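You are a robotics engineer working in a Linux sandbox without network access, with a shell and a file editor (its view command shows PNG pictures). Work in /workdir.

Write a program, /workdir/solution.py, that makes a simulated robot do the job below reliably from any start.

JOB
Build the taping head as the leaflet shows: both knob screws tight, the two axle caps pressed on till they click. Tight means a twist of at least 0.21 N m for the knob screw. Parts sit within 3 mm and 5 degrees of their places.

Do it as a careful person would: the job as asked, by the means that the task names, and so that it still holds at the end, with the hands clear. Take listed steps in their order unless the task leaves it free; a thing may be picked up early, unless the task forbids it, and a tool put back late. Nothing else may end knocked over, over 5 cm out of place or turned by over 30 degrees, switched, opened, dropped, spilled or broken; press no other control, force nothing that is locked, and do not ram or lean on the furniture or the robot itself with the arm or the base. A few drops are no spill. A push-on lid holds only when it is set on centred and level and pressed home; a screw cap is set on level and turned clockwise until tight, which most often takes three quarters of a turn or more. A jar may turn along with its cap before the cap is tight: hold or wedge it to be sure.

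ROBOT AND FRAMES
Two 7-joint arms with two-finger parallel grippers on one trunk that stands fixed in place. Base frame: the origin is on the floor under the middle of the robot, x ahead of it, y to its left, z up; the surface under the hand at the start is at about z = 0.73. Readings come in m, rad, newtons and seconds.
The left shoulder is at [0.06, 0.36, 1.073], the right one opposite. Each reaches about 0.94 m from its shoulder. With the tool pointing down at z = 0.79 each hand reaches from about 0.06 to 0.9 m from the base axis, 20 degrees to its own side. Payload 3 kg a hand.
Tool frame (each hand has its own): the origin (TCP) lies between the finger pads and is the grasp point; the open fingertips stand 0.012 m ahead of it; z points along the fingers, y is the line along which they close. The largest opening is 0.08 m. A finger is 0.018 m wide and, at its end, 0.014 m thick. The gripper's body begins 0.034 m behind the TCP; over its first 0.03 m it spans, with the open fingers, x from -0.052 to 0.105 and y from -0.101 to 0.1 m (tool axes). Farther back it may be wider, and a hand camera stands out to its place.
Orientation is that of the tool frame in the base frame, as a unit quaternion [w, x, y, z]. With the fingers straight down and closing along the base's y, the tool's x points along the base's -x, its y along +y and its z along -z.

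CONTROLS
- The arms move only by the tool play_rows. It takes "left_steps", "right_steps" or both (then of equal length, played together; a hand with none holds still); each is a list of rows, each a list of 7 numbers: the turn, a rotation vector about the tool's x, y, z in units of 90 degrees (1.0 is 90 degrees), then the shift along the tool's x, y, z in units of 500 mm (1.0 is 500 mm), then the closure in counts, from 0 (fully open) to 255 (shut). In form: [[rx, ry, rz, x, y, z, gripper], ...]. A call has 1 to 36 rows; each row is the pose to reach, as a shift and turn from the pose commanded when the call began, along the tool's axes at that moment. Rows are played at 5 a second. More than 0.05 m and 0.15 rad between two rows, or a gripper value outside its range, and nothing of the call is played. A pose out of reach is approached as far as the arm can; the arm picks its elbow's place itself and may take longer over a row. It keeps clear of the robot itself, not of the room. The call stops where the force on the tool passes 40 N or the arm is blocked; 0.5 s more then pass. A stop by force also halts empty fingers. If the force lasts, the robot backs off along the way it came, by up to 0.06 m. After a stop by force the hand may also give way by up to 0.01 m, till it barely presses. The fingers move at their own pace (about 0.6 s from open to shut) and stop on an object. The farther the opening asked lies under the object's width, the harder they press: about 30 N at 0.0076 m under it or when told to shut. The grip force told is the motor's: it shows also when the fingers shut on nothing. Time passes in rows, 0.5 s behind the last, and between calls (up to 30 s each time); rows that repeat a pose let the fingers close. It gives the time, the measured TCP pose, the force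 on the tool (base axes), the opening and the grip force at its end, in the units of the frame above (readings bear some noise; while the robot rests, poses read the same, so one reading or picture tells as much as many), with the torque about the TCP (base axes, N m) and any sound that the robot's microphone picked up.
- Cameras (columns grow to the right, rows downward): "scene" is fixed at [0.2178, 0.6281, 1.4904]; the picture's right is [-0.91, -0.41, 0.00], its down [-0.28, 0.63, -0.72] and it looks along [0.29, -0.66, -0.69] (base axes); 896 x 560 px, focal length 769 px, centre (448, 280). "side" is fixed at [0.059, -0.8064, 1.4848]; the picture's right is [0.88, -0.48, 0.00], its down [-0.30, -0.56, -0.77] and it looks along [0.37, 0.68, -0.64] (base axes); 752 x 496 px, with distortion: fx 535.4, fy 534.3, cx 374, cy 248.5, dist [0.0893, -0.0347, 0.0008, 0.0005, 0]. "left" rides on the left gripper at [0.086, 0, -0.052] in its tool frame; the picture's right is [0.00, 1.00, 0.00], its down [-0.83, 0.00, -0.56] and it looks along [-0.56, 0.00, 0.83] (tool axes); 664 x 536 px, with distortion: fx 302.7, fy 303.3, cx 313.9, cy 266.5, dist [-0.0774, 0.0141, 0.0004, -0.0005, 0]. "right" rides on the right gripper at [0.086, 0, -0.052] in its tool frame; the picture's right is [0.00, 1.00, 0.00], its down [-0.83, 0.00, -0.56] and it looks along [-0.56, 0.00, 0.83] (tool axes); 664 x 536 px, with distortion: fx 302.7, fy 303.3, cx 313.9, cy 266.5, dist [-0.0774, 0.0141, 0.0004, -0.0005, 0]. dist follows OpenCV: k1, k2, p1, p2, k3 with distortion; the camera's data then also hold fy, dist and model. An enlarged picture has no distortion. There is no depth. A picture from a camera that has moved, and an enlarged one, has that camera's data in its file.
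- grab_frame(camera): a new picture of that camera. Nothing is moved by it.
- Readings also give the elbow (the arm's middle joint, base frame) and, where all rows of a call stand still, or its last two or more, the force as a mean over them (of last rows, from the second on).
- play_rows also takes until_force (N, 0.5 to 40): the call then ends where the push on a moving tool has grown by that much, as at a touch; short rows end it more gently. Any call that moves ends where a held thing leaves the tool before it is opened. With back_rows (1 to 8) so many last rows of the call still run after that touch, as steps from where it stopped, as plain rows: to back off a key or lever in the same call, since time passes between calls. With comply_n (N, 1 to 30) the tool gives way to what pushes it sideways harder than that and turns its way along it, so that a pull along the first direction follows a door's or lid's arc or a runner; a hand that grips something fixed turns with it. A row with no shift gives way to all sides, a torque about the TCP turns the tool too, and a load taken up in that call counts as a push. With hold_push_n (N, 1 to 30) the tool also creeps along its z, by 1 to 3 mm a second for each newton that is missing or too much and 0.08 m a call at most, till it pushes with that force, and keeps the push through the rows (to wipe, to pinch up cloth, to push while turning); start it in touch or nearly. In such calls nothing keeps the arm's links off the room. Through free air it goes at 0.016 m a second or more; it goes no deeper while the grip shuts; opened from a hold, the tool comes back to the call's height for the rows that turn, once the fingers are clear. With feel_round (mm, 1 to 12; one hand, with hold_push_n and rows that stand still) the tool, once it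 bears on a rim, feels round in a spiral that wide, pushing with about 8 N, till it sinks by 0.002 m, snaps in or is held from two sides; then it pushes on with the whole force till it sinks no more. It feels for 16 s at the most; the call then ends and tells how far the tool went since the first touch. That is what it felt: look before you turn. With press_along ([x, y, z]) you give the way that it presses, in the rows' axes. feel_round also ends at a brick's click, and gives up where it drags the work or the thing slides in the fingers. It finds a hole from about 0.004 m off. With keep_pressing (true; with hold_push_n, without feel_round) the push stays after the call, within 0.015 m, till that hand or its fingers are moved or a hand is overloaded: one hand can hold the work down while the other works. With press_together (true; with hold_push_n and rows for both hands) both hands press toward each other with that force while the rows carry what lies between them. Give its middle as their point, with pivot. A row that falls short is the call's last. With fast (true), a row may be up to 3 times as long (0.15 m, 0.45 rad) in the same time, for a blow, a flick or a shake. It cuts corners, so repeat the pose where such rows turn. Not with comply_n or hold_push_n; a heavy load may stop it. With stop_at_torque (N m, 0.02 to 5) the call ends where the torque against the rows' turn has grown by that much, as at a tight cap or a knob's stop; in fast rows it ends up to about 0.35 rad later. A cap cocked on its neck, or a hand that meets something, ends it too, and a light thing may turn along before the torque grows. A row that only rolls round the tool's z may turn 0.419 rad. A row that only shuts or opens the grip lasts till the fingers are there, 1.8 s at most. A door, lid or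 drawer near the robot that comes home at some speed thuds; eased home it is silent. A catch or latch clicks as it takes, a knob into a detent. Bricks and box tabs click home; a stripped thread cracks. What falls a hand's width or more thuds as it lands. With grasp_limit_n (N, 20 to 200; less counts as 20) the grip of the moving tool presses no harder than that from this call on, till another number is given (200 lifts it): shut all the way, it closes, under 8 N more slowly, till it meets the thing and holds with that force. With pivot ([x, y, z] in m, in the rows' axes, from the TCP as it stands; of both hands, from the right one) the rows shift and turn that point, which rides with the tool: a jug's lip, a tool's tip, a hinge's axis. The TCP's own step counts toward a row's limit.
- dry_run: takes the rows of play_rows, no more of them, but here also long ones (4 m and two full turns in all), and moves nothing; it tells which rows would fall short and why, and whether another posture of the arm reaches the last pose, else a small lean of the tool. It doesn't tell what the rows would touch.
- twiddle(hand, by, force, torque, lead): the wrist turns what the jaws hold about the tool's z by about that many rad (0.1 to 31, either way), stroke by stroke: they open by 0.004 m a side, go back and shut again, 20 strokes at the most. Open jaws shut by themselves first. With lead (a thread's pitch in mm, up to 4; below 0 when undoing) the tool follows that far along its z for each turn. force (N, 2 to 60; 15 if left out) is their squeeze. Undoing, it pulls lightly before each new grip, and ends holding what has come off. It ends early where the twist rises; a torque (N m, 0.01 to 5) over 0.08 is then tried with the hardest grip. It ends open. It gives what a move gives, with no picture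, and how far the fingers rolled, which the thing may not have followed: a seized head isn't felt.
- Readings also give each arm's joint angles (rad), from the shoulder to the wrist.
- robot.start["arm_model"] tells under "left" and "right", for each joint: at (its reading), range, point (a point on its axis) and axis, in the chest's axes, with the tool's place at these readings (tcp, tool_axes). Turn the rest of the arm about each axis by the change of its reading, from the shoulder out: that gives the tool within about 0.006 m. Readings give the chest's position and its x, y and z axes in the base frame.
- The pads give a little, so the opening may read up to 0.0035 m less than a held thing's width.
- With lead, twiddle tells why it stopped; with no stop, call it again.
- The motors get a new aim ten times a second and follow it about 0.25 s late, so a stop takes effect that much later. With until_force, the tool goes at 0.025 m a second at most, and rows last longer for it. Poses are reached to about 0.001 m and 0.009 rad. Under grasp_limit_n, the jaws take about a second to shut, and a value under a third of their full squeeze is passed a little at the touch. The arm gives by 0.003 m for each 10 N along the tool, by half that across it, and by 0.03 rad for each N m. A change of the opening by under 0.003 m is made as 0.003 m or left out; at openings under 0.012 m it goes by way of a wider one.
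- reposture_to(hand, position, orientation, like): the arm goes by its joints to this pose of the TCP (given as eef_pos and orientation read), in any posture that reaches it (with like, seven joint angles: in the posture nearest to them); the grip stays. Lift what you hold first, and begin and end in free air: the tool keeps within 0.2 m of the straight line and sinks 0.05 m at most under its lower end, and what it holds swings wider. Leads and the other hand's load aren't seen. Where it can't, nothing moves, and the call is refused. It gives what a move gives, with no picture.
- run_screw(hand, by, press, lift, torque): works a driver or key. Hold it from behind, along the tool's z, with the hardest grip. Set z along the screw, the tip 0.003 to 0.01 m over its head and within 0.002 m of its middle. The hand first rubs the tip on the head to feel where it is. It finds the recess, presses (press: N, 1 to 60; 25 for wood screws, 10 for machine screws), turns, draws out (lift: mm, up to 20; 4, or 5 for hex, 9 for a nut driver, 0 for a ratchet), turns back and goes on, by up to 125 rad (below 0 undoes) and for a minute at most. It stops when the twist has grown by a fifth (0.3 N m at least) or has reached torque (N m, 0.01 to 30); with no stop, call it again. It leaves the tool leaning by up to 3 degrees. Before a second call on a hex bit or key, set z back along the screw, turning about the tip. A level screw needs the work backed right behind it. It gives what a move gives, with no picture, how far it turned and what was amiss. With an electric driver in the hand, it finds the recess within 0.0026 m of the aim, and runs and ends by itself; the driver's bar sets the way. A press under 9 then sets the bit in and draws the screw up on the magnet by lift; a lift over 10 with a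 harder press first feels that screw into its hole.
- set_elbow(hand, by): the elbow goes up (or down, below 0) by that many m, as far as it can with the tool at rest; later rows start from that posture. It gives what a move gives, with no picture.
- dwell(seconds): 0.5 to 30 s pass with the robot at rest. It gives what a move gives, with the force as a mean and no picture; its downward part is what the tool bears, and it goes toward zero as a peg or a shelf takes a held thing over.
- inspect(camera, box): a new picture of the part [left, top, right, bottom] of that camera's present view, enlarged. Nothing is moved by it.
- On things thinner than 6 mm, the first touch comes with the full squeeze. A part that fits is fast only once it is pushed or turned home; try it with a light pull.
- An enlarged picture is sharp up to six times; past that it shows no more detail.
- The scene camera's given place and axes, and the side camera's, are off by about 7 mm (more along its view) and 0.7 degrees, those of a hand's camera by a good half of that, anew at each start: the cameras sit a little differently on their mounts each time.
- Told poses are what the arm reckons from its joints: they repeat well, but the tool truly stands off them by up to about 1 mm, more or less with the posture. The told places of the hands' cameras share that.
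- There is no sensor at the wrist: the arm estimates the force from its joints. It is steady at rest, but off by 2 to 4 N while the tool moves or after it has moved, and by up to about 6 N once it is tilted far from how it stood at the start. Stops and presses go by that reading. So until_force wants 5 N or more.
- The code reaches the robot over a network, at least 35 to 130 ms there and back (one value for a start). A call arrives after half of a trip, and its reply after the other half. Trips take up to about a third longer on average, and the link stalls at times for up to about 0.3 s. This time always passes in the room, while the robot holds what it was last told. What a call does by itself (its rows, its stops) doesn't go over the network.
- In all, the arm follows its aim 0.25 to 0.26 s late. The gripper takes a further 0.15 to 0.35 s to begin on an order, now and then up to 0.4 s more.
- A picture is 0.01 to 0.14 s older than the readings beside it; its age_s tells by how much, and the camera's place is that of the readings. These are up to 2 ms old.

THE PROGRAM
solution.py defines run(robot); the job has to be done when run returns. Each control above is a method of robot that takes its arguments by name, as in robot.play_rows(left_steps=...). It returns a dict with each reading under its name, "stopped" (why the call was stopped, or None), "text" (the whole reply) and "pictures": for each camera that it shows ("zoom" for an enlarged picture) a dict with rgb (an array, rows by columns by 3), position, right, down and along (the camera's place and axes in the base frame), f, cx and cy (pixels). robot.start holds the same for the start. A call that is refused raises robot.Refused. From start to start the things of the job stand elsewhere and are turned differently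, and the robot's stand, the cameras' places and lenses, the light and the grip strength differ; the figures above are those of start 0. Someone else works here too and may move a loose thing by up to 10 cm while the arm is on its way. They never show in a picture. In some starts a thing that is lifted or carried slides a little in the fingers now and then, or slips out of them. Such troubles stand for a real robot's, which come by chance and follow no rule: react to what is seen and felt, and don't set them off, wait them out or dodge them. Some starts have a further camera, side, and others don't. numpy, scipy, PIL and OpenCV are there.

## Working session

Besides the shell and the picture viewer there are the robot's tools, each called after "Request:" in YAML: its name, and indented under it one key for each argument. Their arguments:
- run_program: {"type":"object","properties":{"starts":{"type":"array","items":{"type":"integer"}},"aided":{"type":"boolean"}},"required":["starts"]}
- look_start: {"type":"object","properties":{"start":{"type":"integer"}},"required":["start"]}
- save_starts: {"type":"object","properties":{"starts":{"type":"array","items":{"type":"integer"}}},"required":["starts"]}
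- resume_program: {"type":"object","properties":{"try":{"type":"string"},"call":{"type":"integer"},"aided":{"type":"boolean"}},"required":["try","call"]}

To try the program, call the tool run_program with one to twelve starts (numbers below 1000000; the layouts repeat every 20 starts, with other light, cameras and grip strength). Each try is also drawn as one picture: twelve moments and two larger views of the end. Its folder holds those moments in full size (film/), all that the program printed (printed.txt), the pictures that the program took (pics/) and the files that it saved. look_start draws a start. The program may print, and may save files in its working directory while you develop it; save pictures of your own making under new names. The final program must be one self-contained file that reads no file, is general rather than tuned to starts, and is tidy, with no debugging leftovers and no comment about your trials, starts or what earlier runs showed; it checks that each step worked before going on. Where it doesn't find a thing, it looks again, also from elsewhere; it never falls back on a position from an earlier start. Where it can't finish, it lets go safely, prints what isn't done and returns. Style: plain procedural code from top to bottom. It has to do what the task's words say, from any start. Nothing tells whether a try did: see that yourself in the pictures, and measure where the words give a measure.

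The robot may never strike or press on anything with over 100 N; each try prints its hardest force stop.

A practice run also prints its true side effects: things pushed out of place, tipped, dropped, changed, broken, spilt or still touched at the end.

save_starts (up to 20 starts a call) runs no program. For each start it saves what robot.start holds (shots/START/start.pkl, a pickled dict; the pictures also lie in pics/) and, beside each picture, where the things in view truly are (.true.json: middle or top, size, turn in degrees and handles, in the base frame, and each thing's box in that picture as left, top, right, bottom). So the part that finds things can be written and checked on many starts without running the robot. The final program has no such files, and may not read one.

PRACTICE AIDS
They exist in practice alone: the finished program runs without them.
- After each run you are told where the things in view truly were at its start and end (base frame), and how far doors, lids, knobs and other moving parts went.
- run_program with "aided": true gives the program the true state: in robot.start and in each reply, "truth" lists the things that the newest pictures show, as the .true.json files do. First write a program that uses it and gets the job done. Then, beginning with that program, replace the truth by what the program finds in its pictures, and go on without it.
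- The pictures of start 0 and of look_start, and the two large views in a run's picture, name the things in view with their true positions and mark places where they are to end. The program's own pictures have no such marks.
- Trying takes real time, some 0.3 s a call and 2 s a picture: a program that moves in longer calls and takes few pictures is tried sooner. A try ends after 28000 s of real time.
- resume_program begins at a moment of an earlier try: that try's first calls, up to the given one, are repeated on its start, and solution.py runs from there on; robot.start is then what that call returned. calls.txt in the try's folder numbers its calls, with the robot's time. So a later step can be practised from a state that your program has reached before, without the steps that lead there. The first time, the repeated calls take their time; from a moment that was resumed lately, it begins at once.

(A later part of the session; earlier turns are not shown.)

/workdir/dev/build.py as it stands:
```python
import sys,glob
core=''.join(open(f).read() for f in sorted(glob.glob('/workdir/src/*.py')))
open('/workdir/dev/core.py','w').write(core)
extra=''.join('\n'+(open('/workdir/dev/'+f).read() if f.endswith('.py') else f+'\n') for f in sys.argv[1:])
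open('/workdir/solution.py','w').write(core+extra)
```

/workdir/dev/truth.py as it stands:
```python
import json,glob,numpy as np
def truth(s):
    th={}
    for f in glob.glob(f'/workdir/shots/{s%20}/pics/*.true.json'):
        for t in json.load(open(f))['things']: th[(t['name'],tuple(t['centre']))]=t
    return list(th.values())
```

```bash
cd /workdir; cat dev/w.py dev/h.py dev/sum.py dev/build.py; sed -n '/^\[31[5-9] /,/^\[32[3] /p' runs/039_start163/log.txt | cut -c1-400; ls runs/039_start163 | head -30
```

```text
# ---- development wrapper
import pickle, time, sys, functools, traceback, os
np.set_printoptions(precision=4, suppress=True, linewidth=200)
DEV = {"calls": 0, "t": 0, "depth": 0, "pics": 0, "truth": []}
RESUME = None
STOP_AFTER = None
MAX_CALLS = 900
KINDS = {'head frame':'head','spacer sleeve':'sleeve','guide roller':'guide','wiper roller':'wiper','press roller':'press','flanged bush':'bush','tape chute':'chute','cover plate':'plate','knob screw':'screw','axle cap':'cap'}
_print = print
_log = open("log.txt", "w")
def say(*a):
    _print(f"[{DEV['calls']} {DEV['t']:.0f}s]" + " " * DEV["depth"], *a, file=_log, flush=True)
class Proxy:
    def __init__(self, robot):
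        self.r, self.start, self.Refused = robot, robot.start, robot.Refused
    def __getattr__(self, name):
        def call(**k):
            DEV["calls"] += 1
            if DEV["calls"] > MAX_CALLS: raise RuntimeError("too many calls")
            try: reply = getattr(self.r, name)(**k)
            except self.r.Refused as e:
                say("REFUSED", name, str(e)[:300]); raise
            DEV["t"] = reply.get("time", DEV["t"])
            if name in ("inspect", "grab_frame"): DEV["pic"] = list(reply["pictures"].values())[0]
            if reply.get("truth"): DEV["truth"] = reply["truth"]
            lines = [l for l in reply["text"].split("\n") if l and not l.startswith(("stops so far", "left_", "right_", "chest", "time", "left joints", "right joints"))]
            h = k.get("hand") or ("left" if "left_steps" in k else "right")
            if name == "dry_run":
                if "every row is in reach" not in reply["text"]: say("dry", h, reply["text"][:160].replace("\n", " "))
            elif name not in ("inspect", "grab_frame") and (name != "play_rows" or reply["stopped"] or len(k) > 1 or "ound" in reply["text"] or "out of reach" in reply["text"] or "hear" in reply["text"]):
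                say(name, {a: b for a, b in k.items() if not a.endswith("steps")}, "|", " / ".join(lines)[:600], "| F", reply[h + "_wrist_force"], "M", reply[h + "_moment"], "gap", reply[h + "_finger_gap"], "z", reply[h + "_eef_pos"][2])
            return reply
        return call
def brief(a):
    if isinstance(a, dict) and "kind" in a: return f"{a['kind']}@{middle(a).round(3)}"
    if isinstance(a, np.ndarray) and a.shape == (4, 4): return f"{a[:3,3].round(4)}y{heading(a[:2,1])/DEG-90:.0f}t{lean(a)/DEG:.1f}"
    if isinstance(a, (list, tuple)): return "(" + ", ".join(brief(x) for x in a[:5]) + ")"
    if isinstance(a, dict): return "{}"
    if isinstance(a, Proxy): return ""
    return str(a)
def traced(name, enter=True):
    f = globals()[name]
    def g(*a, **k):
        if enter: say(">", name, *[brief(x) for x in a])
        DEV["depth"] += 1; t0 = time.process_time()
        try: r = f(*a, **k)
        finally: DEV["depth"] -= 1
        say("<", name, "=", brief(r), f"cpu{time.process_time()-t0:.1f}")
        return r
    globals()[name] = g
_fit = fit
def overlay(view, kind, T, others, name):
    im = np.clip(view["image"][:, :, ::-1], 0, 255).astype(np.uint8).copy()
    e = visible_edges(kind, T, view, others)
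    for u, v in project(view, carry(T, e[:, :3])): cv2.circle(im, (int(u * 16), int(v * 16)), 14, (255, 0, 255), -1, cv2.LINE_AA, 4)
    cv2.imwrite(name, im, [cv2.IMWRITE_JPEG_QUALITY, 80])
    return len(e)
def fit(kind, start, views, freedom, reach, others=(), axes=np.eye(3)):
    T, share = _fit(kind, start, views, freedom, reach, others, axes)
    who = sys._getframe(1).f_code.co_name
    if who not in ("<genexpr>", "<listcomp>", "measure_grip", "calibrate", "find", "find_easel") and (who != "gone" or share < 0.55) or who == "<genexpr>" and sys._getframe(4).f_code.co_name == "gap_over" and start[2, 3] < sys._getframe(4).f_locals["place"][2, 3] + 1e-4:
        m = MODELS[kind]["middle"]
        d = (carry(T, m) - carry(start, m)) @ axes / MM
        r = Rotation.from_matrix(axes.T @ T[:3, :3] @ start[:3, :3].T @ axes).as_rotvec() / DEG
        n = overlay(views[0], kind, T, others, f"o{DEV['calls']:04d}_{kind.replace(' ', '')}.jpg")
        say(f"fit {who.replace('<genexpr>', 'seated')} {kind} share {share:.2f} n{n} d{d.round(1)} r{r.round(1)}")
    return T, share
for _n in ("take", "put", "look_for", "set_aside", "leave", "take_stock", "tighten", "click_on", "tip_frame", "shift_head", "rake"): traced(_n)
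for _n in ("next_move", "calibrate", "gap_over", "finish", "line_up", "grasp", "confirmed"): traced(_n, False)
DROPS = {}
_clearest = clearest
def clearest(fits):
    r = _clearest(fits)
    if sys._getframe(1).f_code.co_name == "measure_thing": say(f"  MULTI {r[1]:.2f} d{((r[0][:3,3]-sys._getframe(1).f_locals['thing']['T'][:3,3])/MM).round(1)}")
    return r
_measure_grip = measure_grip
def measure_grip(robot, hand):
    arm = ARMS[hand]; thing = arm["held"]; before = thing["T"]; m = MODELS[thing["kind"]]["middle"]
    _measure_grip(robot, hand)
    axes = arm["tool"][:3, :3]
    d = (carry(thing["T"], m) - carry(before, m)) @ axes / MM
    r = Rotation.from_matrix(axes.T @ thing["T"][:3, :3] @ before[:3, :3].T @ axes).as_rotvec() / DEG
    near = [t for t in DEV["truth"] if norm(np.array(t["centre"]) - middle(thing)) < 0.03 and KINDS.get(t["name"], "?") in thing["kind"]]
    tr = f"TRUE d{((np.array(near[0]['centre']) - middle(thing)) @ axes / MM).round(1)} tilt {near[0]['tilt']} vs {tilt_of(thing['T']):.1f}" if near else ""
    share = support(thing["kind"], thing["T"], [DEV["view"]])
    n = overlay(DEV["view"], thing["kind"], thing["T"], (), f"o{DEV['calls']:04d}_{thing['kind'].replace(' ', '')}.jpg")
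    say(f"fit grip {thing['kind']} share {share:.2f} n{n} d{d.round(1)} r{r.round(1)}", tr)
_look = look
def look(*a, **k):
    DEV["view"] = _look(*a, **k); return DEV["view"]
_take = take
def take(robot, hand, thing, grip):
    r = _take(robot, hand, thing, grip)
    drop = DROPS.pop(DEV.get("step"), None) if r else None
    if isinstance(drop, float):
        arm = ARMS[hand]; make_room(robot, hand)
        goal = head()["T"] @ pose(np.array(STEPS[DEV["step"]][1]) * MM)
        T = arm["tool"].copy(); T[:2, 3] += drop * (goal[:2, 3] - thing["T"][:2, 3])
        way = between(arm["tool"], T, 0.03); rows = rows_for(hand, way + [T] * 3)
        for row in rows[-5:]: row[6] = max(0, int(255 * (1 - (arm["opening"] + 0.02) / 0.08)))
        read_arms(robot.play_rows(**{hand + "_steps": rows[-36:]})); arm["closure"] = rows[-1][6]
        say("FORCED DROP", thing["kind"]); let_go(robot, hand); look_for(robot, [thing]); return False
    if drop:
        arm = ARMS[hand]; tilt, height = drop
        T = arm["tool"] @ pose(rotation=turn("y", tilt * DEG))
        move(robot, hand, aloft(T, boxes_of(hand)))
        T = raised(T, TABLE_Z + height - lowest(T, boxes_of(hand)))
        feel(robot, hand, T)
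        say("FORCED DROP", thing["kind"]); set_jaws(robot, hand, arm["opening"] + 0.02); let_go(robot, hand); look_for(robot, [thing]); return False
    return r
OFFSETS = {}
_line_up = line_up
def line_up(robot, hand, host, seat):
    goal = _line_up(robot, hand, host, seat)
    if goal is not None: say("residual", ((ARMS[hand]["held"]["T"][:3, 3] - goal[:3, 3]) / MM).round(1))
    o = OFFSETS.pop(DEV.get("step"), None) if goal is not None and host is head() else None
    if o:
        S = pose([o[0] * MM, o[1] * MM, 0]); move(robot, hand, S @ ARMS[hand]["tool"], rest=3); goal = S @ goal; say("OFFSET", o)
    return goal
_lower = lower
def lower(robot, hand, goal, hole):
    r = _lower(robot, hand, goal, hole); say("lowered", r, ((ARMS[hand]["held"]["T"][:3, 3] - goal[:3, 3]) / MM).round(1)); return r
_travel = travel
def travel(robot, hand, target):
    r = _travel(robot, hand, target)
    if not r: say("travel FAILED", hand, brief(target), "at", brief(ARMS[hand]["tool"]))
    return r
_find = find
def find(kind, *a, **k):
    r = _find(kind, *a, **k)
    if DEV.get("step") is not None:
        pickle.dump((kind, [{q: v[q] for q in v if q != "hsv"} for v in a[0][:3]], a[1:], ARMS, MODELS["head"], DEV["truth"]), open(f"find{DEV['calls']}.pkl", "wb"))
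    say("find", kind, [f"{middle(t).round(3)} {t['share']:.2f}/{t['score']:.2f} t{tilt_of(t['T']):.0f}" for t in r[:5]])
    if DEV.get("step") is not None: say("   truly", [(t["centre"], t["tilt"]) for t in DEV["truth"] if KINDS.get(t["name"], "?") in kind])
    return r
_fit_part = fit_part
def fit_part(robot, kind, place, drop):
    i = STEPS.index((kind, place, drop))
    if RESUME and i < RESUME[1]: return
    if STOP_AFTER is not None and i > STOP_AFTER: return
    pickle.dump((ARMS, THINGS, TABLE, MODELS["head"], DEV["calls"]), open(f"state{i}.pkl", "wb"))
    say(f"===== step {i} {kind}"); DEV["step"] = i
    try: _fit_part(robot, kind, place, drop)
    except Trouble:
        pickle.dump((ARMS, THINGS, TABLE, MODELS["head"], DEV["calls"]), open("state99.pkl", "wb")); raise
_run, _set_up, _take_stock = run, set_up, take_stock
def set_up(robot):
    if not RESUME: return _set_up(robot)
    a, t, tb, MODELS["head"], DEV["calls"] = pickle.load(open(f"/workdir/runs/{RESUME[0]}/state{RESUME[1]}.pkl", "rb"))
    ARMS.update(a); THINGS[:] = t; TABLE.update(tb)
_fetch_early = fetch_early
def fetch_early(robot):
    if not RESUME: _fetch_early(robot)
def take_stock(robot):
    if not RESUME: _take_stock(robot)
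def run(robot):
    try: _run(Proxy(robot))
    except Exception:
        say(traceback.format_exc()); _print(traceback.format_exc()[-700:])
    say("end")
DROPSETS = []
_su = set_up
def set_up(robot):
    if DROPSETS:
        DROPS.update(DROPSETS[int(sum(robot.start["left_joint angles"]) * 1000) % len(DROPSETS)]); say("DROPS", DROPS)
    _su(robot)
RANDOM_DROPS = 0
_su2 = set_up
def set_up(robot):
    if RANDOM_DROPS:
        g = np.random.default_rng(int(robot.start["pictures"]["left"]["rgb"].sum()) % 100000)
        steps = set(g.choice(15, RANDOM_DROPS, replace=False).tolist()) | ({10} if g.random() < 0.5 else set())
        for i in steps: DROPS[i] = float(round(g.uniform(0.2, 0.9), 2)) if g.random() < 0.55 or i == 10 else (float(g.choice([0, 0, 15, -15])), round(g.uniform(0.03, 0.13), 3))
        say("DROPS", DROPS)
    _su2(robot)
LATE_DROPS = 0
_su3 = set_up
def set_up(robot):
    if LATE_DROPS:
        g = np.random.default_rng(int(robot.start["pictures"]["left"]["rgb"].sum()) % 100000)
        steps = set((8 + g.choice(7, LATE_DROPS, replace=False)).tolist()) | {int(g.choice([4, 5])), int(g.choice([12, 14]))}
        for i in steps: DROPS[i] = float(round(g.uniform(0.3, 1.0), 2)) if g.random() < 0.7 else (float(g.choice([0, 0, 15, -15])), round(g.uniform(0.03, 0.13), 3))
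        say("DROPS", DROPS)
    _su3(robot)
FORCE = False
_grips_for = grips_for
def grips_for(kind, T, askew=False):
    g = _grips_for(kind, T, askew)
    return [x for x in g if abs(x[0, 1]) > 0.9] if FORCE and kind == "chute" and upright(T) and DEV.get("step") == 7 else g
_fp2 = fit_part
def fit_part(robot, kind, place, drop):
    if FORCE and STEPS.index((kind, place, drop)) == 12: shift_head(robot, things("cap")[0])
    _fp2(robot, kind, place, drop)

FOOT_DROPS = 0
FOOT = {}
_su4 = set_up
def set_up(robot):
    if FOOT_DROPS:
        g = np.random.default_rng(int(robot.start["pictures"]["left"]["rgb"].sum()) % 100000)
        for i in g.choice([0, 1, 2, 3, 5, 6, 7, 8, 9, 12, 13, 14], FOOT_DROPS, replace=False).tolist(): FOOT[i] = g
        say("FOOT", list(FOOT))
    _su4(robot)
_take2 = take
def take(robot, hand, thing, grip):
    r = _take2(robot, hand, thing, grip)
    if not r or DEV.get("step") not in FOOT or not upright(thing["T"]): return r
    g = FOOT.pop(DEV["step"]); arm = ARMS[hand]; kind = thing["kind"]; E = things("easel")[0]["T"]
    make_room(robot, hand)
    away = unit(E[:3, 2] * [1, 1, 0]); shape = MODELS[kind]; tall = shape["height"] > 0.05
    points = np.vstack([skin_of(o) for o in without(thing)]); loose = np.vstack([skin_of(o) for o in without(thing, things("easel")[0])])
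    best = None
    for _ in range(1500):
        fall = turn("z", g.choice([-1, 1]) * g.uniform(65, 90) * DEG if tall else g.uniform(-30, 30) * DEG) @ away
        R = Rotation.from_rotvec(np.cross(UP, fall) * g.uniform(*((46, 52) if kind in ("press", "chute") else (28, 36) if tall else (15, 45))) * DEG).as_matrix() @ turn("z", g.uniform(0, 7))
        T = pose(carry(E, [-0.1465, g.uniform(-0.17, 0.17), 0]), R)
        T = raised(T, TABLE_Z + (0.001 if tall else g.uniform(0.001, 0.02)) - carry(T, shape["skin"])[:, 2].min())
        T = pose(away * (g.uniform(0.002, 0.005) - carry(inv(E) @ T, shape["skin"])[:, 2].min()) / 0.866) @ T
        tool = T @ arm["grip"]; boxes = hand_boxes(arm["opening"] + 0.012)
        if lowest(tool, boxes) < TABLE_Z + 0.003 or norm(loose[:, :2] - (T[:3, 3] + 0.03 * tall * fall)[:2]).min() < 0.055: continue
        if clearance(tool, boxes, points) < 0.004 or forearm_room(hand, tool) < 0: continue
        c = arm_cost(hand, tool[None])[0]
        if c < np.inf and in_reach(robot, hand, visit(kind, T, arm["grip"])): best = tool; break
    if best is None or not travel(robot, hand, aloft(best, boxes_of(hand))): say("NO FOOT DROP", kind); return r
    move(robot, hand, raised(best, 0.02)); feel(robot, hand, best)
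    say("FORCED DROP at foot", kind); let_go(robot, hand); look_for(robot, [thing])
    say("FORCED gap to board", round(carry(inv(E), skin_of(thing))[:, 2].min() * 1000, 1), "tilt", round(tilt_of(thing["T"])))
    return False

_approach = approach
def approach(robot, ways, opening, points):
    r = _approach(robot, ways, opening, points)
    say("approach", r and (r[0], brief(r[1][0]), "z", r[1][0][:3, 2].round(2), "d", (r[1][-1] - r[1][0])[:2, 3].round(3))); return r
_play = play
def play(robot, hand, poses, *a, **k):
    r = _play(robot, hand, poses, *a, **k)
    if things("easel"):
        g = forearm_gap(hand, ARMS[hand]["tool"])
        if g < 0.025 or "leant" in r["text"]:
            say("FOREARM", hand, round(g, 3), "LEANT" * ("leant" in r["text"]), brief(ARMS[hand]["tool"]))
            if "leant" in r["text"]: pickle.dump((hand, ARMS, THINGS, MODELS["head"], r[hand + "_joint angles"]), open(f"leant{DEV['calls']}.pkl", "wb"))
    return r
_hover = hover
def hover(robot, hand, T):
    r = _hover(robot, hand, T); g = forearm_gap(hand, T)
    if not r or g < 0.04: say("HOVER", hand, r, round(g, 3), brief(T))
    return r
import sys,glob,pickle,time; sys.path.insert(0,'/workdir/dev')
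import core; from core import *
from truth import truth
np.set_printoptions(precision=3,suppress=True,linewidth=170)
KIND={'head frame':'frame','spacer sleeve':'sleeve','guide roller':'guide','wiper roller':'wiper','press roller':'press','flanged bush':'lower bush','tape chute':'chute','cover plate':'plate','knob screw':'screw','axle cap':'cap'}
def load(s,run=None):
    L=pickle.load(open(sorted(glob.glob(f'/workdir/runs/{run or "0[01][019]"}_start{s}/log.pkl'))[-1],'rb'))
    ARMS.clear(); THINGS.clear()
    for h in HANDS: ARMS[h]={'mount':CAMERA_ON_TOOL,'held':None}
    return [dict(make_view(p['hand'],p,p['gap']),tag=p['tag']) for p in L]
< truncated lines 259-886 >
...1.8]
[1136 1642s]  play_rows {'until_force': 10} |  | F [-1.7, -3.5, 4.1] M [0.3, -0.02, 0.16] gap 0.0264 z 0.8431
[1136 1642s]  lowered True [-0.3  0.   2.4]
[1136 1642s] < put = [0.6073 0.047  0.807 ]y79t0.1 cpu0.7
[1137 1706s]  twiddle {'hand': 'right', 'by': 31, 'torque': 0.34, 'lead': 1.25} | fingers rolled: 18.675 / strokes: 7 | F [0.5, 0.1, -0.2] M [0.01, -0.19, 0.11] gap 0.0415 z 0.8415
[1138 1766s]  twiddle {'hand': 'right', 'by': 31, 'torque': 0.34, 'lead': 1.25} | fingers rolled: 10.838 / strokes: 6 / stopped: the twist at the wrist rose to the torque asked for | F [0.3, -0.5, 0.3] M [0.09, 0.0, -0.03] gap 0.0415 z 0.8392
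[1139 1778s]  twiddle {'hand': 'right', 'by': 2, 'torque': 0.34, 'lead': 1.25} | fingers rolled: 0.017 / strokes: 2 / stopped: the twist at the wrist rose to the torque asked for | F [0.3, -0.1, -0.8] M [-0.02, -0.1, 0.08] gap 0.0417 z 0.8393
[1142 1781s]   fit measure_thing head share 0.86 n591 d[-0.1 -0.4  0.4] r[-0.2  0.2  0.1]
[1143 1781s]   fit seated screw share 0.98 n96 d[-0.2  0.1  0.2] r[ 0. -0.  0.]
[1143 1781s]  < gap_over = 0.0002425354903200505 cpu0.3
[1143 1781s] < finish = True cpu0.4
[1143 1781s] ===== step 12 screw
[1145 1781s] < next_move = (screw@[ 0.536 -0.041  0.74 ], right, [ 0.5419 -0.0406  0.7497]y2t25.0, ([0.5583 0.2602 0.7332]y-180t65.5, [0.5562 0.2681 0.7332]y-150t65.5, [0.5503 0.2739 0.7332]y-120t65.5, [0.5424 0.2761 0.7332]y-90t65.5, [0.5344 0.2739 0.7332]y-60t65.5), None) cpu1.1
[1145 1781s] > take  right screw@[ 0.536 -0.041  0.74 ] [-0.006  -0.      0.0269]y0t89.5
[1150 1787s]  fit measure_thing screw share 0.96 n165 d[ 1.5 -0.8 -0.3] r[-1.6 -2.1  7.4]
[1152 1789s]  fit measure_thing screw share 0.89 n161 d[-0.4  0.1  0.6] r[-0.8  2.4 -0.6]
[1154 1793s]   play_rows {'until_force': 10} |  | F [0.5, 0.4, 0.5] M [0.05, -0.11, -0.11] gap 0.0386 z 0.7507
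[1155 1794s]  < grasp = True cpu0.0
[1156 1798s] < take = True cpu0.5
[1156 1798s] > put  right None ([0.5583 0.2602 0.7332]y-180t65.5, [0.5562 0.2681 0.7332]y-150t65.5, [0.5503 0.2739 0.7332]y-120t65.5, [0.5424 0.2761 0.7332]y-90t65.5, [0.5344 0.2739 0.7332]y-60t65.5)
[1160 1801s]   fit grip screw share 0.91 n140 d[ 0.1  0.  -0. ] r[-0.  0.  0.] TRUE d[ 0.1  0.  -0.1] tilt 64 vs 65.0
[1162 1804s]   fit grip screw share 0.93 n140 d[ 0.1 -0.   0. ] r[0. 0. 0.] TRUE d[-0.5 -0.3  0.3] tilt 64 vs 65.5
[1163 1805s]  < line_up = [ 0.5686 -0.4278  0.7332]y30t65.5 cpu0.1
[1163 1805s]  residual [ 0.  -0.  10.1]
[1164 1807s]  play_rows {'until_force': 10} |  | F [0.7, 0.5, 0.8] M [-0.05, -0.09, -0.08] gap 0.0264 z 0.7507
[1164 1807s]  lowered True [-0.1  0.1  0.2]
[1164 1807s] < put = [ 0.5686 -0.4278  0.7332]y30t65.5 cpu0.1
[1164 1807s] > leave  right [ 0.5686 -0.4278  0.7332]y30t65.5
[1167 1812s]  fit measure_thing screw share 0.95 n166 d[-0.8  0.7  0.1] r[ 0.9 -1.   2.5]
[1167 1812s] < leave = None cpu0.1
[1169 1812s] < next_move = (screw@[ 0.582 -0.419  0.74 ], right, [ 0.5917 -0.4127  0.7495]y32t35.0, ([ 0.7147 -0.3722  0.7478]y-270t0.0, [ 0.7146 -0.3082  0.7478]y-270t0.0), block@[ 0.715 -0.34   0.745]) cpu0.1
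[1169 1812s] > take  right screw@[ 0.582 -0.419  0.74 ] [-0.0029  0.      0.0322]y-0t29.2
[1174 1816s]  fit measure_thing screw share 0.98 n133 d[ 0.1 -0.5 -0.4] r[1.  1.6 0.6]
[1176 1818s]  fit measure_thing screw share 0.97 n130 d[ 0.4  0.3 -0.3] r[-0.4 -0.1  0. ]
[1178 1822s]   play_rows {'until_force': 10} |  | F [-1.0, -4.3, 0.7] M [0.42, -0.18, -0.06] gap 0.0394 z 0.7488
[1179 1824s]  < grasp = True cpu0.0
[1180 1827s] < take = True cpu0.2
[1180 1827s] > put  right block@[ 0.715 -0.34   0.745] ([-0.032  0.     0.018]y0t0.0, [0.032 0.    0.018]y0t0.0)
[1184 1831s]   fit grip screw share 0.96 n98 d[-0.1  0.1 -0.3] r[-0.  0.  0.] TRUE d[ 0.3 -0.6 -0.7] tilt 0 vs 0.1
[1185 1831s]   fit measure_thing block share 1.00 n99 d[-0.4  0.  -0. ] r[ 0.  -0.  -0.1]
[1187 1833s]   fit grip screw share 0.99 n98 d[-0.   0.1  0.1] r[ 0. -0. -0.] TRUE d[ 0.4 -0.7 -0.2] tilt 0 vs 0.1
[1188 1833s]   fit measure_thing block share 0.99 n135 d[ 0.2  0.3 -0.2] r[-0.   0.   0.1]
[1189 1835s]  < line_up = [ 0.7144 -0.3079  0.7476]y50t0.0 cpu0.1
[1189 1835s]  residual [-0.2 -0.4 16.6]
[1190 1837s]  play_rows {'until_force': 10} |  | F [0.2, 0.1, -0.2] M [-0.01, -0.13, -0.1] gap 0.0269 z 0.7811
[1190 1837s]  lowered True [ 0.1 -0.3  0.4]
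[1190 1837s] < put = [ 0.7144 -0.3079  0.7476]y50t0.0 cpu0.2
[1190 1837s] > leave  right [ 0.7144 -0.3079  0.7476]y50t0.0
[1192 1840s]  > look_for  (screw@[ 0.714 -0.308  0.765])
[1201 1855s]   find screw ['[ 0.714 -0.309  0.765] 0.64/1.44 t0', '[ 0.714 -0.308  0.766] 0.68/1.28 t6', '[ 0.714 -0.308  0.766] 0.69/1.21 t3', '[ 0.725 -0.309  0.77 ] 0.39/1.11 t65', '[ 0.715 -0.309  0.766] 0.60/0.94 t5']
[1201 1855s]      truly [([0.715, -0.309, 0.765], 0), ([0.607, 0.047, 0.821], 0)]
[1204 1864s]    fit measure_thing screw share 1.00 n89 d[-0.  -0.2  0. ] r[-0.   0.   0.7]
[1204 1864s]   < confirmed = (screw@[ 0.714 -0.309  0.765]) cpu0.1
[1204 1864s]  < look_for = None cpu4.6
[1204 1864s] < leave = None cpu4.6
[1206 1864s] < next_move = (screw@[ 0.714 -0.309  0.765], right, [ 0.7142 -0.3091  0.7807]y50t0.0, ([ 0.6994 -0.1512  0.8077]y-91t0.2), head@[ 0.653 -0.052  0.787]) cpu0.0
[1206 1864s] > take  right screw@[ 0.714 -0.309  0.765] [-0.     0.     0.033]y0t0.0
[1211 1867s]  fit measure_thing screw share 0.97 n88 d[-0.1  0.2  0. ] r[-0.  0.  0.]
[1213 1869s]  fit measure_thing screw share 0.99 n82 d[ 0.2  0.3 -0.1] r[-0.   0.  -0.3]
[1215 1872s]   play_rows {'until_force': 10} |  | F [0.3, 0.0, -0.3] M [-0.09, -0.01, -0.09] gap 0.0398 z 0.7808
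[1216 1874s]  < grasp = True cpu0.0
[1217 1877s] < take = True cpu0.4
[1217 1877s] > put  right head@[ 0.653 -0.052  0.787] ([0.098  0.048  0.0774]y0t0.0)
[1221 1879s]   fit grip screw share 0.93 n97 d[ 0.1 -0.2  0.1] r[-0.  -0.1  0. ] TRUE d[0.4 0.1 0.1] tilt 0 vs 0.2
[1222 1879s]   fit measure_thing head share 0.90 n727 d[-0.1  0.3 -0.2] r[0.1 0.1 0.1]
[1224 1881s]   fit grip screw share 0.96 n98 d[-0.2 -0.4 -0.2] r[-0. -0.  0.] TRUE d[-0.3 -0.4 -0.4] tilt 0 vs 0.3
[1225 1881s]   fit measure_thing head share 0.89 n705 d[0.1 0.  0. ] r[-0.  0.  0.]
[1226 1883s]  < line_up = [ 0.6996 -0.1509  0.8073]y59t0.2 cpu0.8
[1226 1883s]  residual [-0.2 -0.2 21.8]
[1227 1885s]  play_rows {'until_force': 10} |  | F [-2.1, -0.4, 3.5] M [-0.05, -0.14, 0.19] gap 0.0269 z 0.8425
[1227 1885s]  lowered True [-0.2  0.3  2.1]
[1227 1885s] < put = [ 0.6996 -0.1509  0.8073]y59t0.2 cpu0.8
[1228 1950s]  twiddle {'hand': 'right', 'by': 31, 'torque': 0.34, 'lead': 1.25} | fingers rolled: 18.675 / strokes: 7 | F [1.3, -1.1, -2.4] M [0.17, 0.06, 0.09] gap 0.0422 z 0.8404
[1229 2010s]  twiddle {'hand': 'right', 'by': 31, 'torque': 0.34, 'lead': 1.25} | fingers rolled: 11.013 / strokes: 6 / stopped: the twist at the wrist rose to the torque asked for | F [1.6, -0.2, 0.7] M [0.07, -0.05, 0.23] gap 0.0423 z 0.8378
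[1230 2023s]  twiddle {'hand': 'right', 'by': 2, 'torque': 0.34, 'lead': 1.25} | fingers rolled: 0.017 / strokes: 2 / stopped: the twist at the wrist rose to the torque asked for | F [-1.1, -1.0, -0.3] M [0.15, -0.25, 0.03] gap 0.0415 z 0.8378
[1233 2026s]   fit measure_thing head share 0.91 n237 d[ 0.  -0.4  0.4] r[ 0.  -0.1 -0.2]
[1234 2026s]   fit seated screw share 1.00 n84 d[0.1 0.1 0.1] r[-0. -0. -0.]
[1234 2026s]  < gap_over = 8.228099349716356e-05 cpu0.4
[1234 2026s] < finish = True cpu0.5
[1234 2026s] ===== step 13 cap
[1236 2026s] < next_move = (cap@[ 0.522 -0.541  0.738], right, [ 0.5223 -0.5415  0.7446]y22t0.0, ([ 0.6625 -0.0967  0.8203]y-91t0.1), head@[ 0.653 -0.053  0.787]) cpu0.5
[1236 2026s] > take  right cap@[ 0.522 -0.541  0.738] [-0.      0.      0.0145]y0t0.0
[1241 2031s]  fit measure_thing cap share 0.98 n90 d[-0.4 -0.1 -0.1] r[ 0.  -0.  -0.4]
[1243 2034s]  fit measure_thing cap share 1.00 n88 d[ 0.4  0.1 -0.1] r[ 0.  -0.  -1.1]
[1245 2037s]   play_rows {'until_force': 10} |  | F [0.4, -0.5, -0.2] M [-0.03, -0.07, -0.06] gap 0.0296 z 0.7455
[1246 2038s]  < grasp = True cpu0.0
[1247 2042s] < take = True cpu0.2
[1253 2053s] play_rows {'until_force': 10} |  | F [-0.2, 1.0, 0.2] M [-0.19, -0.21, -0.21] gap 0.017 z 0.7668
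[1253 2053s] FOREARM right 0.023  [ 0.8773 -0.2333  0.7665]y-183t30.7
[1253 2053s] FORCED DROP at foot cap
[1254 2054s] FOREARM right 0.023  [ 0.8773 -0.2333  0.7665]y-183t30.7
[1255 2057s] > look_for  (cap@[ 0.88  -0.233  0.76 ])
[1265 2076s]  find cap ['[ 0.835 -0.229  0.739] 0.78/1.57 t90', '[ 0.835 -0.229  0.738] 0.81/1.40 t88', '[ 0.836 -0.229  0.738] 0.49/1.30 t0', '[ 0.835 -0.23   0.738] 0.47/1.29 t180', '[ 0.835 -0.229  0.734] 0.61/1.23 t171']
[1265 2076s]     truly [([0.836, -0.229, 0.739], 90), ([0.502, -0.315, 0.738], 0)]
[1268 2083s]   fit measure_thing cap share 0.98 n95 d[-0.  -0.3  0. ] r[-0.7 -2.   3. ]
[1268 2083s]  < confirmed = (cap@[ 0.835 -0.23   0.739]) cpu0.1
[1268 2083s] < look_for = None cpu2.4
[1268 2083s] FORCED gap to board 32.2 tilt 88
[1270 2083s] < next_move = (cap@[ 0.501 -0.316  0.738], right, [ 0.5013 -0.3159  0.7446]y53t0.0, ([ 0.6625 -0.0967  0.8203]y-91t0.1), head@[ 0.653 -0.053  0.787]) cpu0.3
[1270 2083s] > take  right cap@[ 0.501 -0.316  0.738] [0.     0.     0.0145]y0t0.0
[1275 2087s]  fit measure_thing cap share 0.98 n90 d[0.2 0.5 0.1] r[ 0.  -0.   0.5]
[1277 2089s]  fit measure_thing cap share 0.99 n88 d[ 0.1  0.  -0.1] r[ 0.  -0.   0.5]
[1279 2092s]   play_rows {'until_force': 10} |  | F [0.8, 0.5, 0.0] M [-0.01, 0.03, 0.1] gap 0.0299 z 0.7452
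[1280 2094s]  < grasp = True cpu0.0
[1281 2097s] < take = True cpu0.2
[1281 2097s] > put  right head@[ 0.653 -0.053  0.787] ([0.044 0.01  0.09 ]y0t0.0)
[1285 2100s]   fit grip cap share 0.97 n61 d[-0.1 -0.2  0. ] r[-0. -0. -0.] TRUE d[-0.1 -0.6  0.1] tilt 0 vs 0.3
[1286 2100s]   fit measure_thing head share 0.88 n673 d[-0.   0.2 -0.3] r[ 0.  -0.1  0. ]
[1288 2102s]   fit grip cap share 0.97 n61 d[-0.2  0.1 -0.2] r[-0. -0.  0.] TRUE d[-0.4 -0.   0. ] tilt 0 vs 0.3
[1289 2102s]   fit measure_thing head share 0.93 n618 d[-0.1  0.   0.2] r[-0.  0.  0.]
[1290 2104s]  < line_up = [ 0.6623 -0.0964  0.8202]y69t0.1 cpu0.9
[1290 2104s]  residual [ 0.2 -0.3  9. ]
[1291 2106s]  play_rows {'until_force': 10} |  | F [0.5, -1.0, 0.1] M [0.12, 0.0, 0.1] gap 0.017 z 0.8351
[1291 2106s]  lowered True [ 0.  -0.2  0. ]
[1291 2106s] < put = [ 0.6623 -0.0964  0.8202]y69t0.1 cpu0.9
[1292 2107s]  play_rows {'until_force': 28} | heard: snap | F [-7.5, -4.6, 19.6] M [0.05, 0.16, 0.21] gap 0.017 z 0.8317
[1295 2111s]   fit measure_thing head share 0.91 n607 d[-0.   0.2  0. ] r[0. 0. 0.]
[1296 2111s]   fit seated cap share 0.99 n89 d[-0.1 -0.1  0.6] r[ 0.1 -0.1 -0. ]
[1296 2111s]  < gap_over = 0.0005807320624494627 cpu0.4
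[1296 2111s] < finish = True cpu0.5
[1296 2111s] ===== step 14 cap
[1298 2111s] < next_move = (cap@[ 0.835 -0.23   0.739], right, [ 0.8362 -0.2299  0.7459]y-7t15.0, ([0.5344 0.2802 0.739 ]y0t90.0, [0.5354 0.2762 0.739 ]y30t90.0, [0.5384 0.2732 0.739 ]y60t90.0, [0.5424 0.2722 0.739 ]y90t90.0, [0.5464 0.2732 0.739 ]y-240t90.0), None) cpu2.3
[1298 2111s] > take  right cap@[ 0.835 -0.23   0.739] [-0.0069 -0.      0.0097]y0t77.1
[1302 2120s]  set_elbow {'hand': 'right', 'by': 0.3} | right hand out of reach, approached as far as the arm can: row 1 | F [0.8, 1.0, -0.7] M [-0.12, -0.09, -0.14] gap 0.0299 z 0.8754
[1302 2120s]  HOVER right True 0.029 [ 0.8362 -0.2299  0.7459]y-7t15.0
[1304 2120s]  fit measure_thing cap share 0.98 n94 d[0.5 0.4 0. ] r[ 0.  -0.4  0.6]
[1306 2122s]  fit measure_thing cap share 0.96 n78 d[ 0.8 -0.2 -0.4] r[-0.2 -0.4  0.4]
[1308 2125s]   play_rows {'until_force': 10} |  | F [1.9, 1.8, -0.4] M [-0.14, 0.04, -0.23] gap 0.0299 z 0.746
[1309 2127s]  < grasp = True cpu0.0
[1310 2130s] < take = True cpu0.2
[1310 2130s] > put  right None ([0.5344 0.2802 0.739 ]y0t90.0, [0.5354 0.2762 0.739 ]y30t90.0, [0.5384 0.2732 0.739 ]y60t90.0, [0.5424 0.2722 0.739 ]y90t90.0, [0.5464 0.2732 0.739 ]y-240t90.0)
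[1314 2134s]   fit grip cap share 1.00 n64 d[-0.1  0.9 -1.4] r[0.  0.2 0.1] TRUE d[ 0.2 -0.7  0.1] tilt 93 vs 90.4
[1316 2136s]   fit grip cap share 1.00 n64 d[0.1 0.  0.1] r[-0.  0.  0.] TRUE d[ 0.3 -0.5  0.4] tilt 93 vs 90.0
[1317 2138s]  < line_up = [ 0.5154 -0.5038  0.739 ]y30t90.0 cpu0.2
[1317 2138s]  residual [ 0.1 -0.3 10.6]
[1318 2140s]  play_rows {'until_force': 10} | stopped in row 5 (right hand): the force on the tool changed by as much as was asked; the commanded pose now lies on the row's line, as far along as the tool got | F [1.5, 0.0, 1.4] M [0.04, 0.0, 0.02] gap 0.0172 z 0.7449
[1318 2140s]  lowered True [ 0.3  0.3 -0.1]
[1318 2140s] < put = [ 0.5154 -0.5038  0.739 ]y30t90.0 cpu0.2
[1318 2140s] > leave  right [ 0.5154 -0.5038  0.739 ]y30t90.0
[1321 2144s]  fit measure_thing cap share 0.95 n92 d[ 0.3 -1.7 -0.2] r[-1.1  2.  -0.5]
[1321 2144s] < leave = None cpu0.0
[1323 2144s] < next_move = (cap@[ 0.523 -0.502  0.739], right, [ 0.5289 -0.498   0.7468]y30t45.0, ([ 0.6135 -0.1433  0.8203]y-91t0.1), head@[ 0.653 -0.052  0.787]) cpu0.1
[1323 2144s] > take  right cap@[ 0.523 -0.502  0.739] [-0.0084  0.      0.0149]y-0t47.2
[1328 2148s]  fit measure_thing cap share 0.95 n78 d[-0.1 -0.7  0. ] r[ 1.2 -1.9  0.2]
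[1330 2151s]  fit measure_thing cap share 0.97 n78 d[-0.1  0.2  0.2] r[ 0.2 -0.2 -0.2]
[1332 2154s]   play_rows {'until_force': 10} |  | F [-1.0, -1.9, 1.7] M [0.24, -0.2, 0.21] gap 0.0301 z 0.7474
[1333 2155s]  < grasp = True cpu0.0
[1334 2159s] < take = True cpu0.1
[1334 2159s] > put  right head@[ 0.653 -0.052  0.787] ([ 0.092 -0.038  0.09 ]y0t0.0)
[1338 2164s]   fit grip cap share 0.97 n58 d[-0.5 -0.  -0.8] r[ 0. -0. -0.] TRUE d[-0.4 -0.2  0.3] tilt 0 vs 0.2
[1339 2164s]   fit measure_thing head share 0.86 n1070 d[-0.  -0.3 -0.1] r[-0. -0.  0.]
[1341 2166s]   fit grip cap share 1.00 n58 d[ 0.  -0.2  0.1] r[-0. -0.  0.] TRUE d[-0.9 -0.2  0.5] tilt 0 vs 0.2
[1342 2166s]   fit measure_thing head share 0.88 n1255 d[ 0.3  0.4 -0.1] r[-0. -0. -0.]
[1343 2168s]  < line_up = [ 0.6137 -0.1432  0.8202]y69t0.1 cpu0.9
[1343 2168s]  residual [0.4 0.1 8.4]
[1344 2169s]  play_rows {'until_force': 10} |  | F [-0.9, 0.3, -0.2] M [0.12, -0.34, -0.1] gap 0.0168 z 0.8361
[1344 2169s]  lowered True [-0.1 -0.2  0.3]
[1344 2169s] < put = [ 0.6137 -0.1432  0.8202]y69t0.1 cpu1.0
[1345 2171s]  play_rows {'until_force': 28} | heard: snap | F [-4.3, -0.6, 23.7] M [0.42, -0.28, 0.09] gap 0.0168 z 0.8316
[1348 2175s]   fit measure_thing head share 0.85 n1023 d[-0.4 -0.2  0.1] r[0. 0. 0.]
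[1349 2175s]   fit seated cap share 1.00 n83 d[-0.   0.2  0.2] r[ 0.1 -0.1 -0. ]
[1349 2175s]  < gap_over = 0.0001812031317820484 cpu0.5
[1349 2175s] < finish = True cpu0.5
[1351 2181s] end
calls.txt
film
film.png
find1110.pkl
find119.pkl
find1201.pkl
find1265.pkl
find169.pkl
find238.pkl
find307.pkl
find328.pkl
find345.pkl
find370.pkl
find394.pkl
find416.pkl
find477.pkl
find677.pkl
find713.pkl
find798.pkl
find848.pkl
leant320.pkl
leant385.pkl
leant386.pkl
leant387.pkl
log.txt
o0071_screw.jpg
o0073_screw.jpg
o0081_screw.jpg
o0083_screw.jpg
o0088_screw.jpg
```

```bash
cd /workdir; cat dev/h.py | tail -30 | cut -c1-220; grep -nE "^\[(31[6-9]|32[0-2]|37[7-9]|38[0-8]) " runs/039_start163/log.txt | cut -c1-330
```

```text
np.set_printoptions(precision=3,suppress=True,linewidth=170)
KIND={'head frame':'frame','spacer sleeve':'sleeve','guide roller':'guide','wiper roller':'wiper','press roller':'press','flanged bush':'lower bush','tape chute':'chute','cover plate':'plate','knob screw':'screw','axle c
def load(s,run=None):
    L=pickle.load(open(sorted(glob.glob(f'/workdir/runs/{run or "0[01][019]"}_start{s}/log.pkl'))[-1],'rb'))
    ARMS.clear(); THINGS.clear()
    for h in HANDS: ARMS[h]={'mount':CAMERA_ON_TOOL,'held':None}
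    return [dict(make_view(p['hand'],p,p['gap']),tag=p['tag']) for p in L]
def overlay(view,things,scale=1):
    im=np.clip(view['image'][:,:,::-1],0,255).astype(np.uint8); im=cv2.resize(im,None,fx=scale,fy=scale,interpolation=cv2.INTER_CUBIC)
    for t in things:
        e=visible_edges(t['kind'],t['T'],view,[o for o in things if o is not t])
        for u,v in project(view,carry(t['T'],e[:,:3])): cv2.circle(im,(int(((u+.5)*scale-.5)*16),int(((v+.5)*scale-.5)*16)),12,(255,0,255),-1,cv2.LINE_AA,4)
    return im
def sheet(ims,cols,name='/workdir/dev/v.png',sc=1):
    ims=list(ims)
    while len(ims)%cols: ims.append(np.zeros_like(ims[0]))
    o=np.vstack([np.hstack(ims[i:i+cols]) for i in range(0,len(ims),cols)])
    cv2.imwrite(name,cv2.resize(o,None,fx=sc,fy=sc,interpolation=cv2.INTER_AREA))
import json,os
def restore(run,i):
    a,t,tb,MODELS['head'],n=pickle.load(open(f'/workdir/runs/{run}/state{i}.pkl','rb'))
    ARMS.clear(); ARMS.update(a); THINGS[:]=t; TABLE.update(tb)
def pics(run,lo,hi,hand=None,gap=0.08):
    out=[]
    for f in sorted(glob.glob(f'/workdir/runs/{run}/pics/*.png'),key=lambda f:int(os.path.basename(f).split('_')[0])):
        n,c=os.path.basename(f)[:-4].split('_')[:2]
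        if lo<=int(n)<=hi and (c in HANDS or (c=='zoom' and hand)):
            p=json.load(open(f[:-4]+'.json')); p['rgb']=cv2.imread(f)[:,:,::-1]
            out.append(dict(make_view(c if c in HANDS else hand,p,gap),n=int(n)))
    return out
144:[318 480s]   set_elbow {'hand': 'left', 'by': 0.3} | left hand out of reach, approached as far as the arm can: row 1 | F [1.6, -1.6, -0.1] M [0.18, 0.15, 0.02] gap 0.0 z 0.8754
145:[318 480s]   HOVER left True 0.029 [0.8689 0.0216 0.7707]y-180t40.0
146:[319 482s]   approach ('left', '[0.8689 0.0216 0.7707]y-180t40.0', 'z', array([ 0.64, -0.  , -0.77]), 'd', array([-0.036,  0.   ]))
147:[320 484s]   play_rows {'until_force': 6} | the left forearm leant on something, up to 12 N / stopped in row 8 (left hand): the arm was blocked; the commanded pose is now the measured one | F [0.5, -1.5, -1.2] M [0.15, -0.07, 0.13] gap 0.0 z 0.7754
148:[320 484s]   FOREARM left 0.034 LEANT [0.8694 0.0221 0.7757]y-180t40.2
149:[321 487s]   > look_for  (lower bush@[0.87  0.022 0.739])
150:[322 487s]    dry left left hand would fall short: row 3, 4, 5, 6 (row 3: the arm is stretched; short by 0.013 m and 0.244 rad; another posture of the arm reaches the last pose)
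151:[322 487s]    travel FAILED left [0.6874 0.0978 0.98  ]y32t5.0 at [0.8699 0.0218 0.8749]y-180t40.2
190:[379 607s]  set_elbow {'hand': 'left', 'by': 0.3} | left hand out of reach, approached as far as the arm can: row 1 | F [1.3, -2.0, -0.5] M [0.2, 0.06, 0.05] gap 0.0422 z 0.8746
191:[379 607s]  HOVER left True 0.017 [0.8492 0.0194 0.7488]y-178t35.0
192:[381 607s]  fit measure_thing lower bush share 0.97 n128 d[0.1 0.4 0.4] r[ 0.1 -0.3  0.1]
193:[383 609s]  fit measure_thing lower bush share 1.00 n110 d[-0.  -0.2  0.4] r[0.1 0.2 0.1]
194:[385 612s]   play_rows {'until_force': 10} | the left forearm leant on something, up to 34 N / stopped in row 9 (left hand): the arm was blocked; the commanded pose is now the measured one | F [1.8, -1.9, -0.8] M [0.32, 0.08, -0.04] gap 0.0422 z 0.7639
195:[385 612s]   FOREARM left 0.031 LEANT [0.8512 0.0191 0.764 ]y-177t35.5
196:[385 612s]  < grasp = False cpu0.0
197:[386 613s]  FOREARM left 0.031 LEANT [0.8513 0.0191 0.764 ]y-177t35.5
198:[387 616s]  FOREARM left 0.132 LEANT [0.8512 0.0192 0.874 ]y-177t35.4
199:[387 616s]  > look_for  (lower bush@[0.847 0.02  0.742])
200:[388 616s]   dry left left hand would fall short: row 3, 4, 5 (row 3: the arm is stretched; short by 0.006 m and 0.122 rad; another posture of the arm reaches the last pose)
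201:[388 616s]   travel FAILED left [0.6842 0.0901 0.98  ]y32t5.0 at [0.8512 0.0192 0.874 ]y-177t35.4
```

```bash
cd /workdir; tail -25 runs/039_start161/log.txt | cut -c1-260; cat dev/t46.py
```

```text
[285 449s]      > rake  upper bush@[ 0.672 -0.215  0.745]
[290 458s]       approach ('right', '[ 0.6786 -0.2151  0.7733]y0t10.0', 'z', array([ 0.17,  0.  , -0.98]), 'd', array([-0.036,  0.   ]))
[291 460s]       play_rows {'until_force': 6} |  | F [-1.0, 0.4, 0.1] M [-0.02, -0.08, -0.04] gap 0.0 z 0.7668
[292 464s]       > look_for  (upper bush@[ 0.672 -0.215  0.745])
[301 476s]        find upper bush ['[ 0.672 -0.215  0.744] 0.75/1.23 t89', '[ 0.671 -0.214  0.741] 0.52/1.20 t62', '[ 0.674 -0.215  0.739] 0.39/0.93 t180', '[ 0.671 -0.214  0.739] 0.33/0.89 t0', '[ 0.674 -0.215  0.744] 0.46/0.80 t169']
[301 476s]           truly [([0.431, 0.033, 0.752], 0), ([0.672, -0.214, 0.745], 92)]
[304 484s]         fit measure_thing upper bush share 0.94 n124 d[ 0.  -0.   0.2] r[-0.   0.7 -0.9]
[304 484s]        < confirmed = (upper bush@[ 0.672 -0.215  0.745]) cpu0.1
[304 484s]       < look_for = None cpu3.2
[304 484s]      < rake = True cpu3.3
[304 484s]       > rake  upper bush@[ 0.672 -0.215  0.745]
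[309 493s]        approach ('right', '[ 0.6788 -0.2151  0.773 ]y0t10.0', 'z', array([ 0.17,  0.  , -0.98]), 'd', array([-0.036,  0.   ]))
[310 496s]        play_rows {'until_force': 6} |  | F [-1.1, -1.0, -0.2] M [0.04, -0.14, -0.07] gap 0.0 z 0.7662
[311 499s]        > look_for  (upper bush@[ 0.672 -0.215  0.745])
[320 512s]         find upper bush ['[ 0.672 -0.215  0.744] 0.81/1.29 t88', '[ 0.671 -0.214  0.741] 0.59/1.27 t62', '[ 0.668 -0.215  0.739] 0.42/0.97 t0', '[ 0.675 -0.215  0.739] 0.40/0.94 t180', '[ 0.674 -0.215  0.744] 0.47/0.82 t170']
[320 512s]            truly [([0.431, 0.033, 0.752], 0), ([0.672, -0.214, 0.745], 92)]
[323 520s]          fit measure_thing upper bush share 0.93 n123 d[ 0.2 -0.   0.2] r[0.1 0.5 0.7]
[323 520s]         < confirmed = (upper bush@[ 0.672 -0.215  0.744]) cpu0.1
[323 520s]        < look_for = None cpu3.3
[323 520s]       < rake = True cpu3.5
[323 520s]        > rake  upper bush@[ 0.672 -0.215  0.744]
[323 520s]        < rake = False cpu0.0
[323 520s]        > shift_head  upper bush@[ 0.672 -0.215  0.744]
[323 520s]        < shift_head = False cpu0.0
[325 527s] end
from h import *
def fake(robot,ways,opening,points):
    boxes=hand_boxes(opening); t0=time.time()
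    rooms=[max(room_cost(tool,boxes,points) for tool in way) for way in ways]
    L=list(itertools.product((1,-1),range(0,360,20),(10,20,30,40)))
    ch=[(round(float(room+arm_cost(hand,way).max()),1),hand[0],L[i]) for i,(room,way) in enumerate(zip(rooms,ways)) for hand in HANDS if room<np.inf and lowest(way,boxes).min()>TABLE_Z+MM]
    print('  away',((ways[0][-1]-ways[0][0])[:2,3]/0.036).round(2),len(ch),sorted(ch)[:4],round(time.time()-t0,1))
core.approach=fake
for run,kind in (('037_start171','chute'),('037_start162','cap'),('037_start167','lower bush')):
    restore(run,99); t=things(kind)[0]; print(run); t.pop('strokes'); rake(None,t)
```

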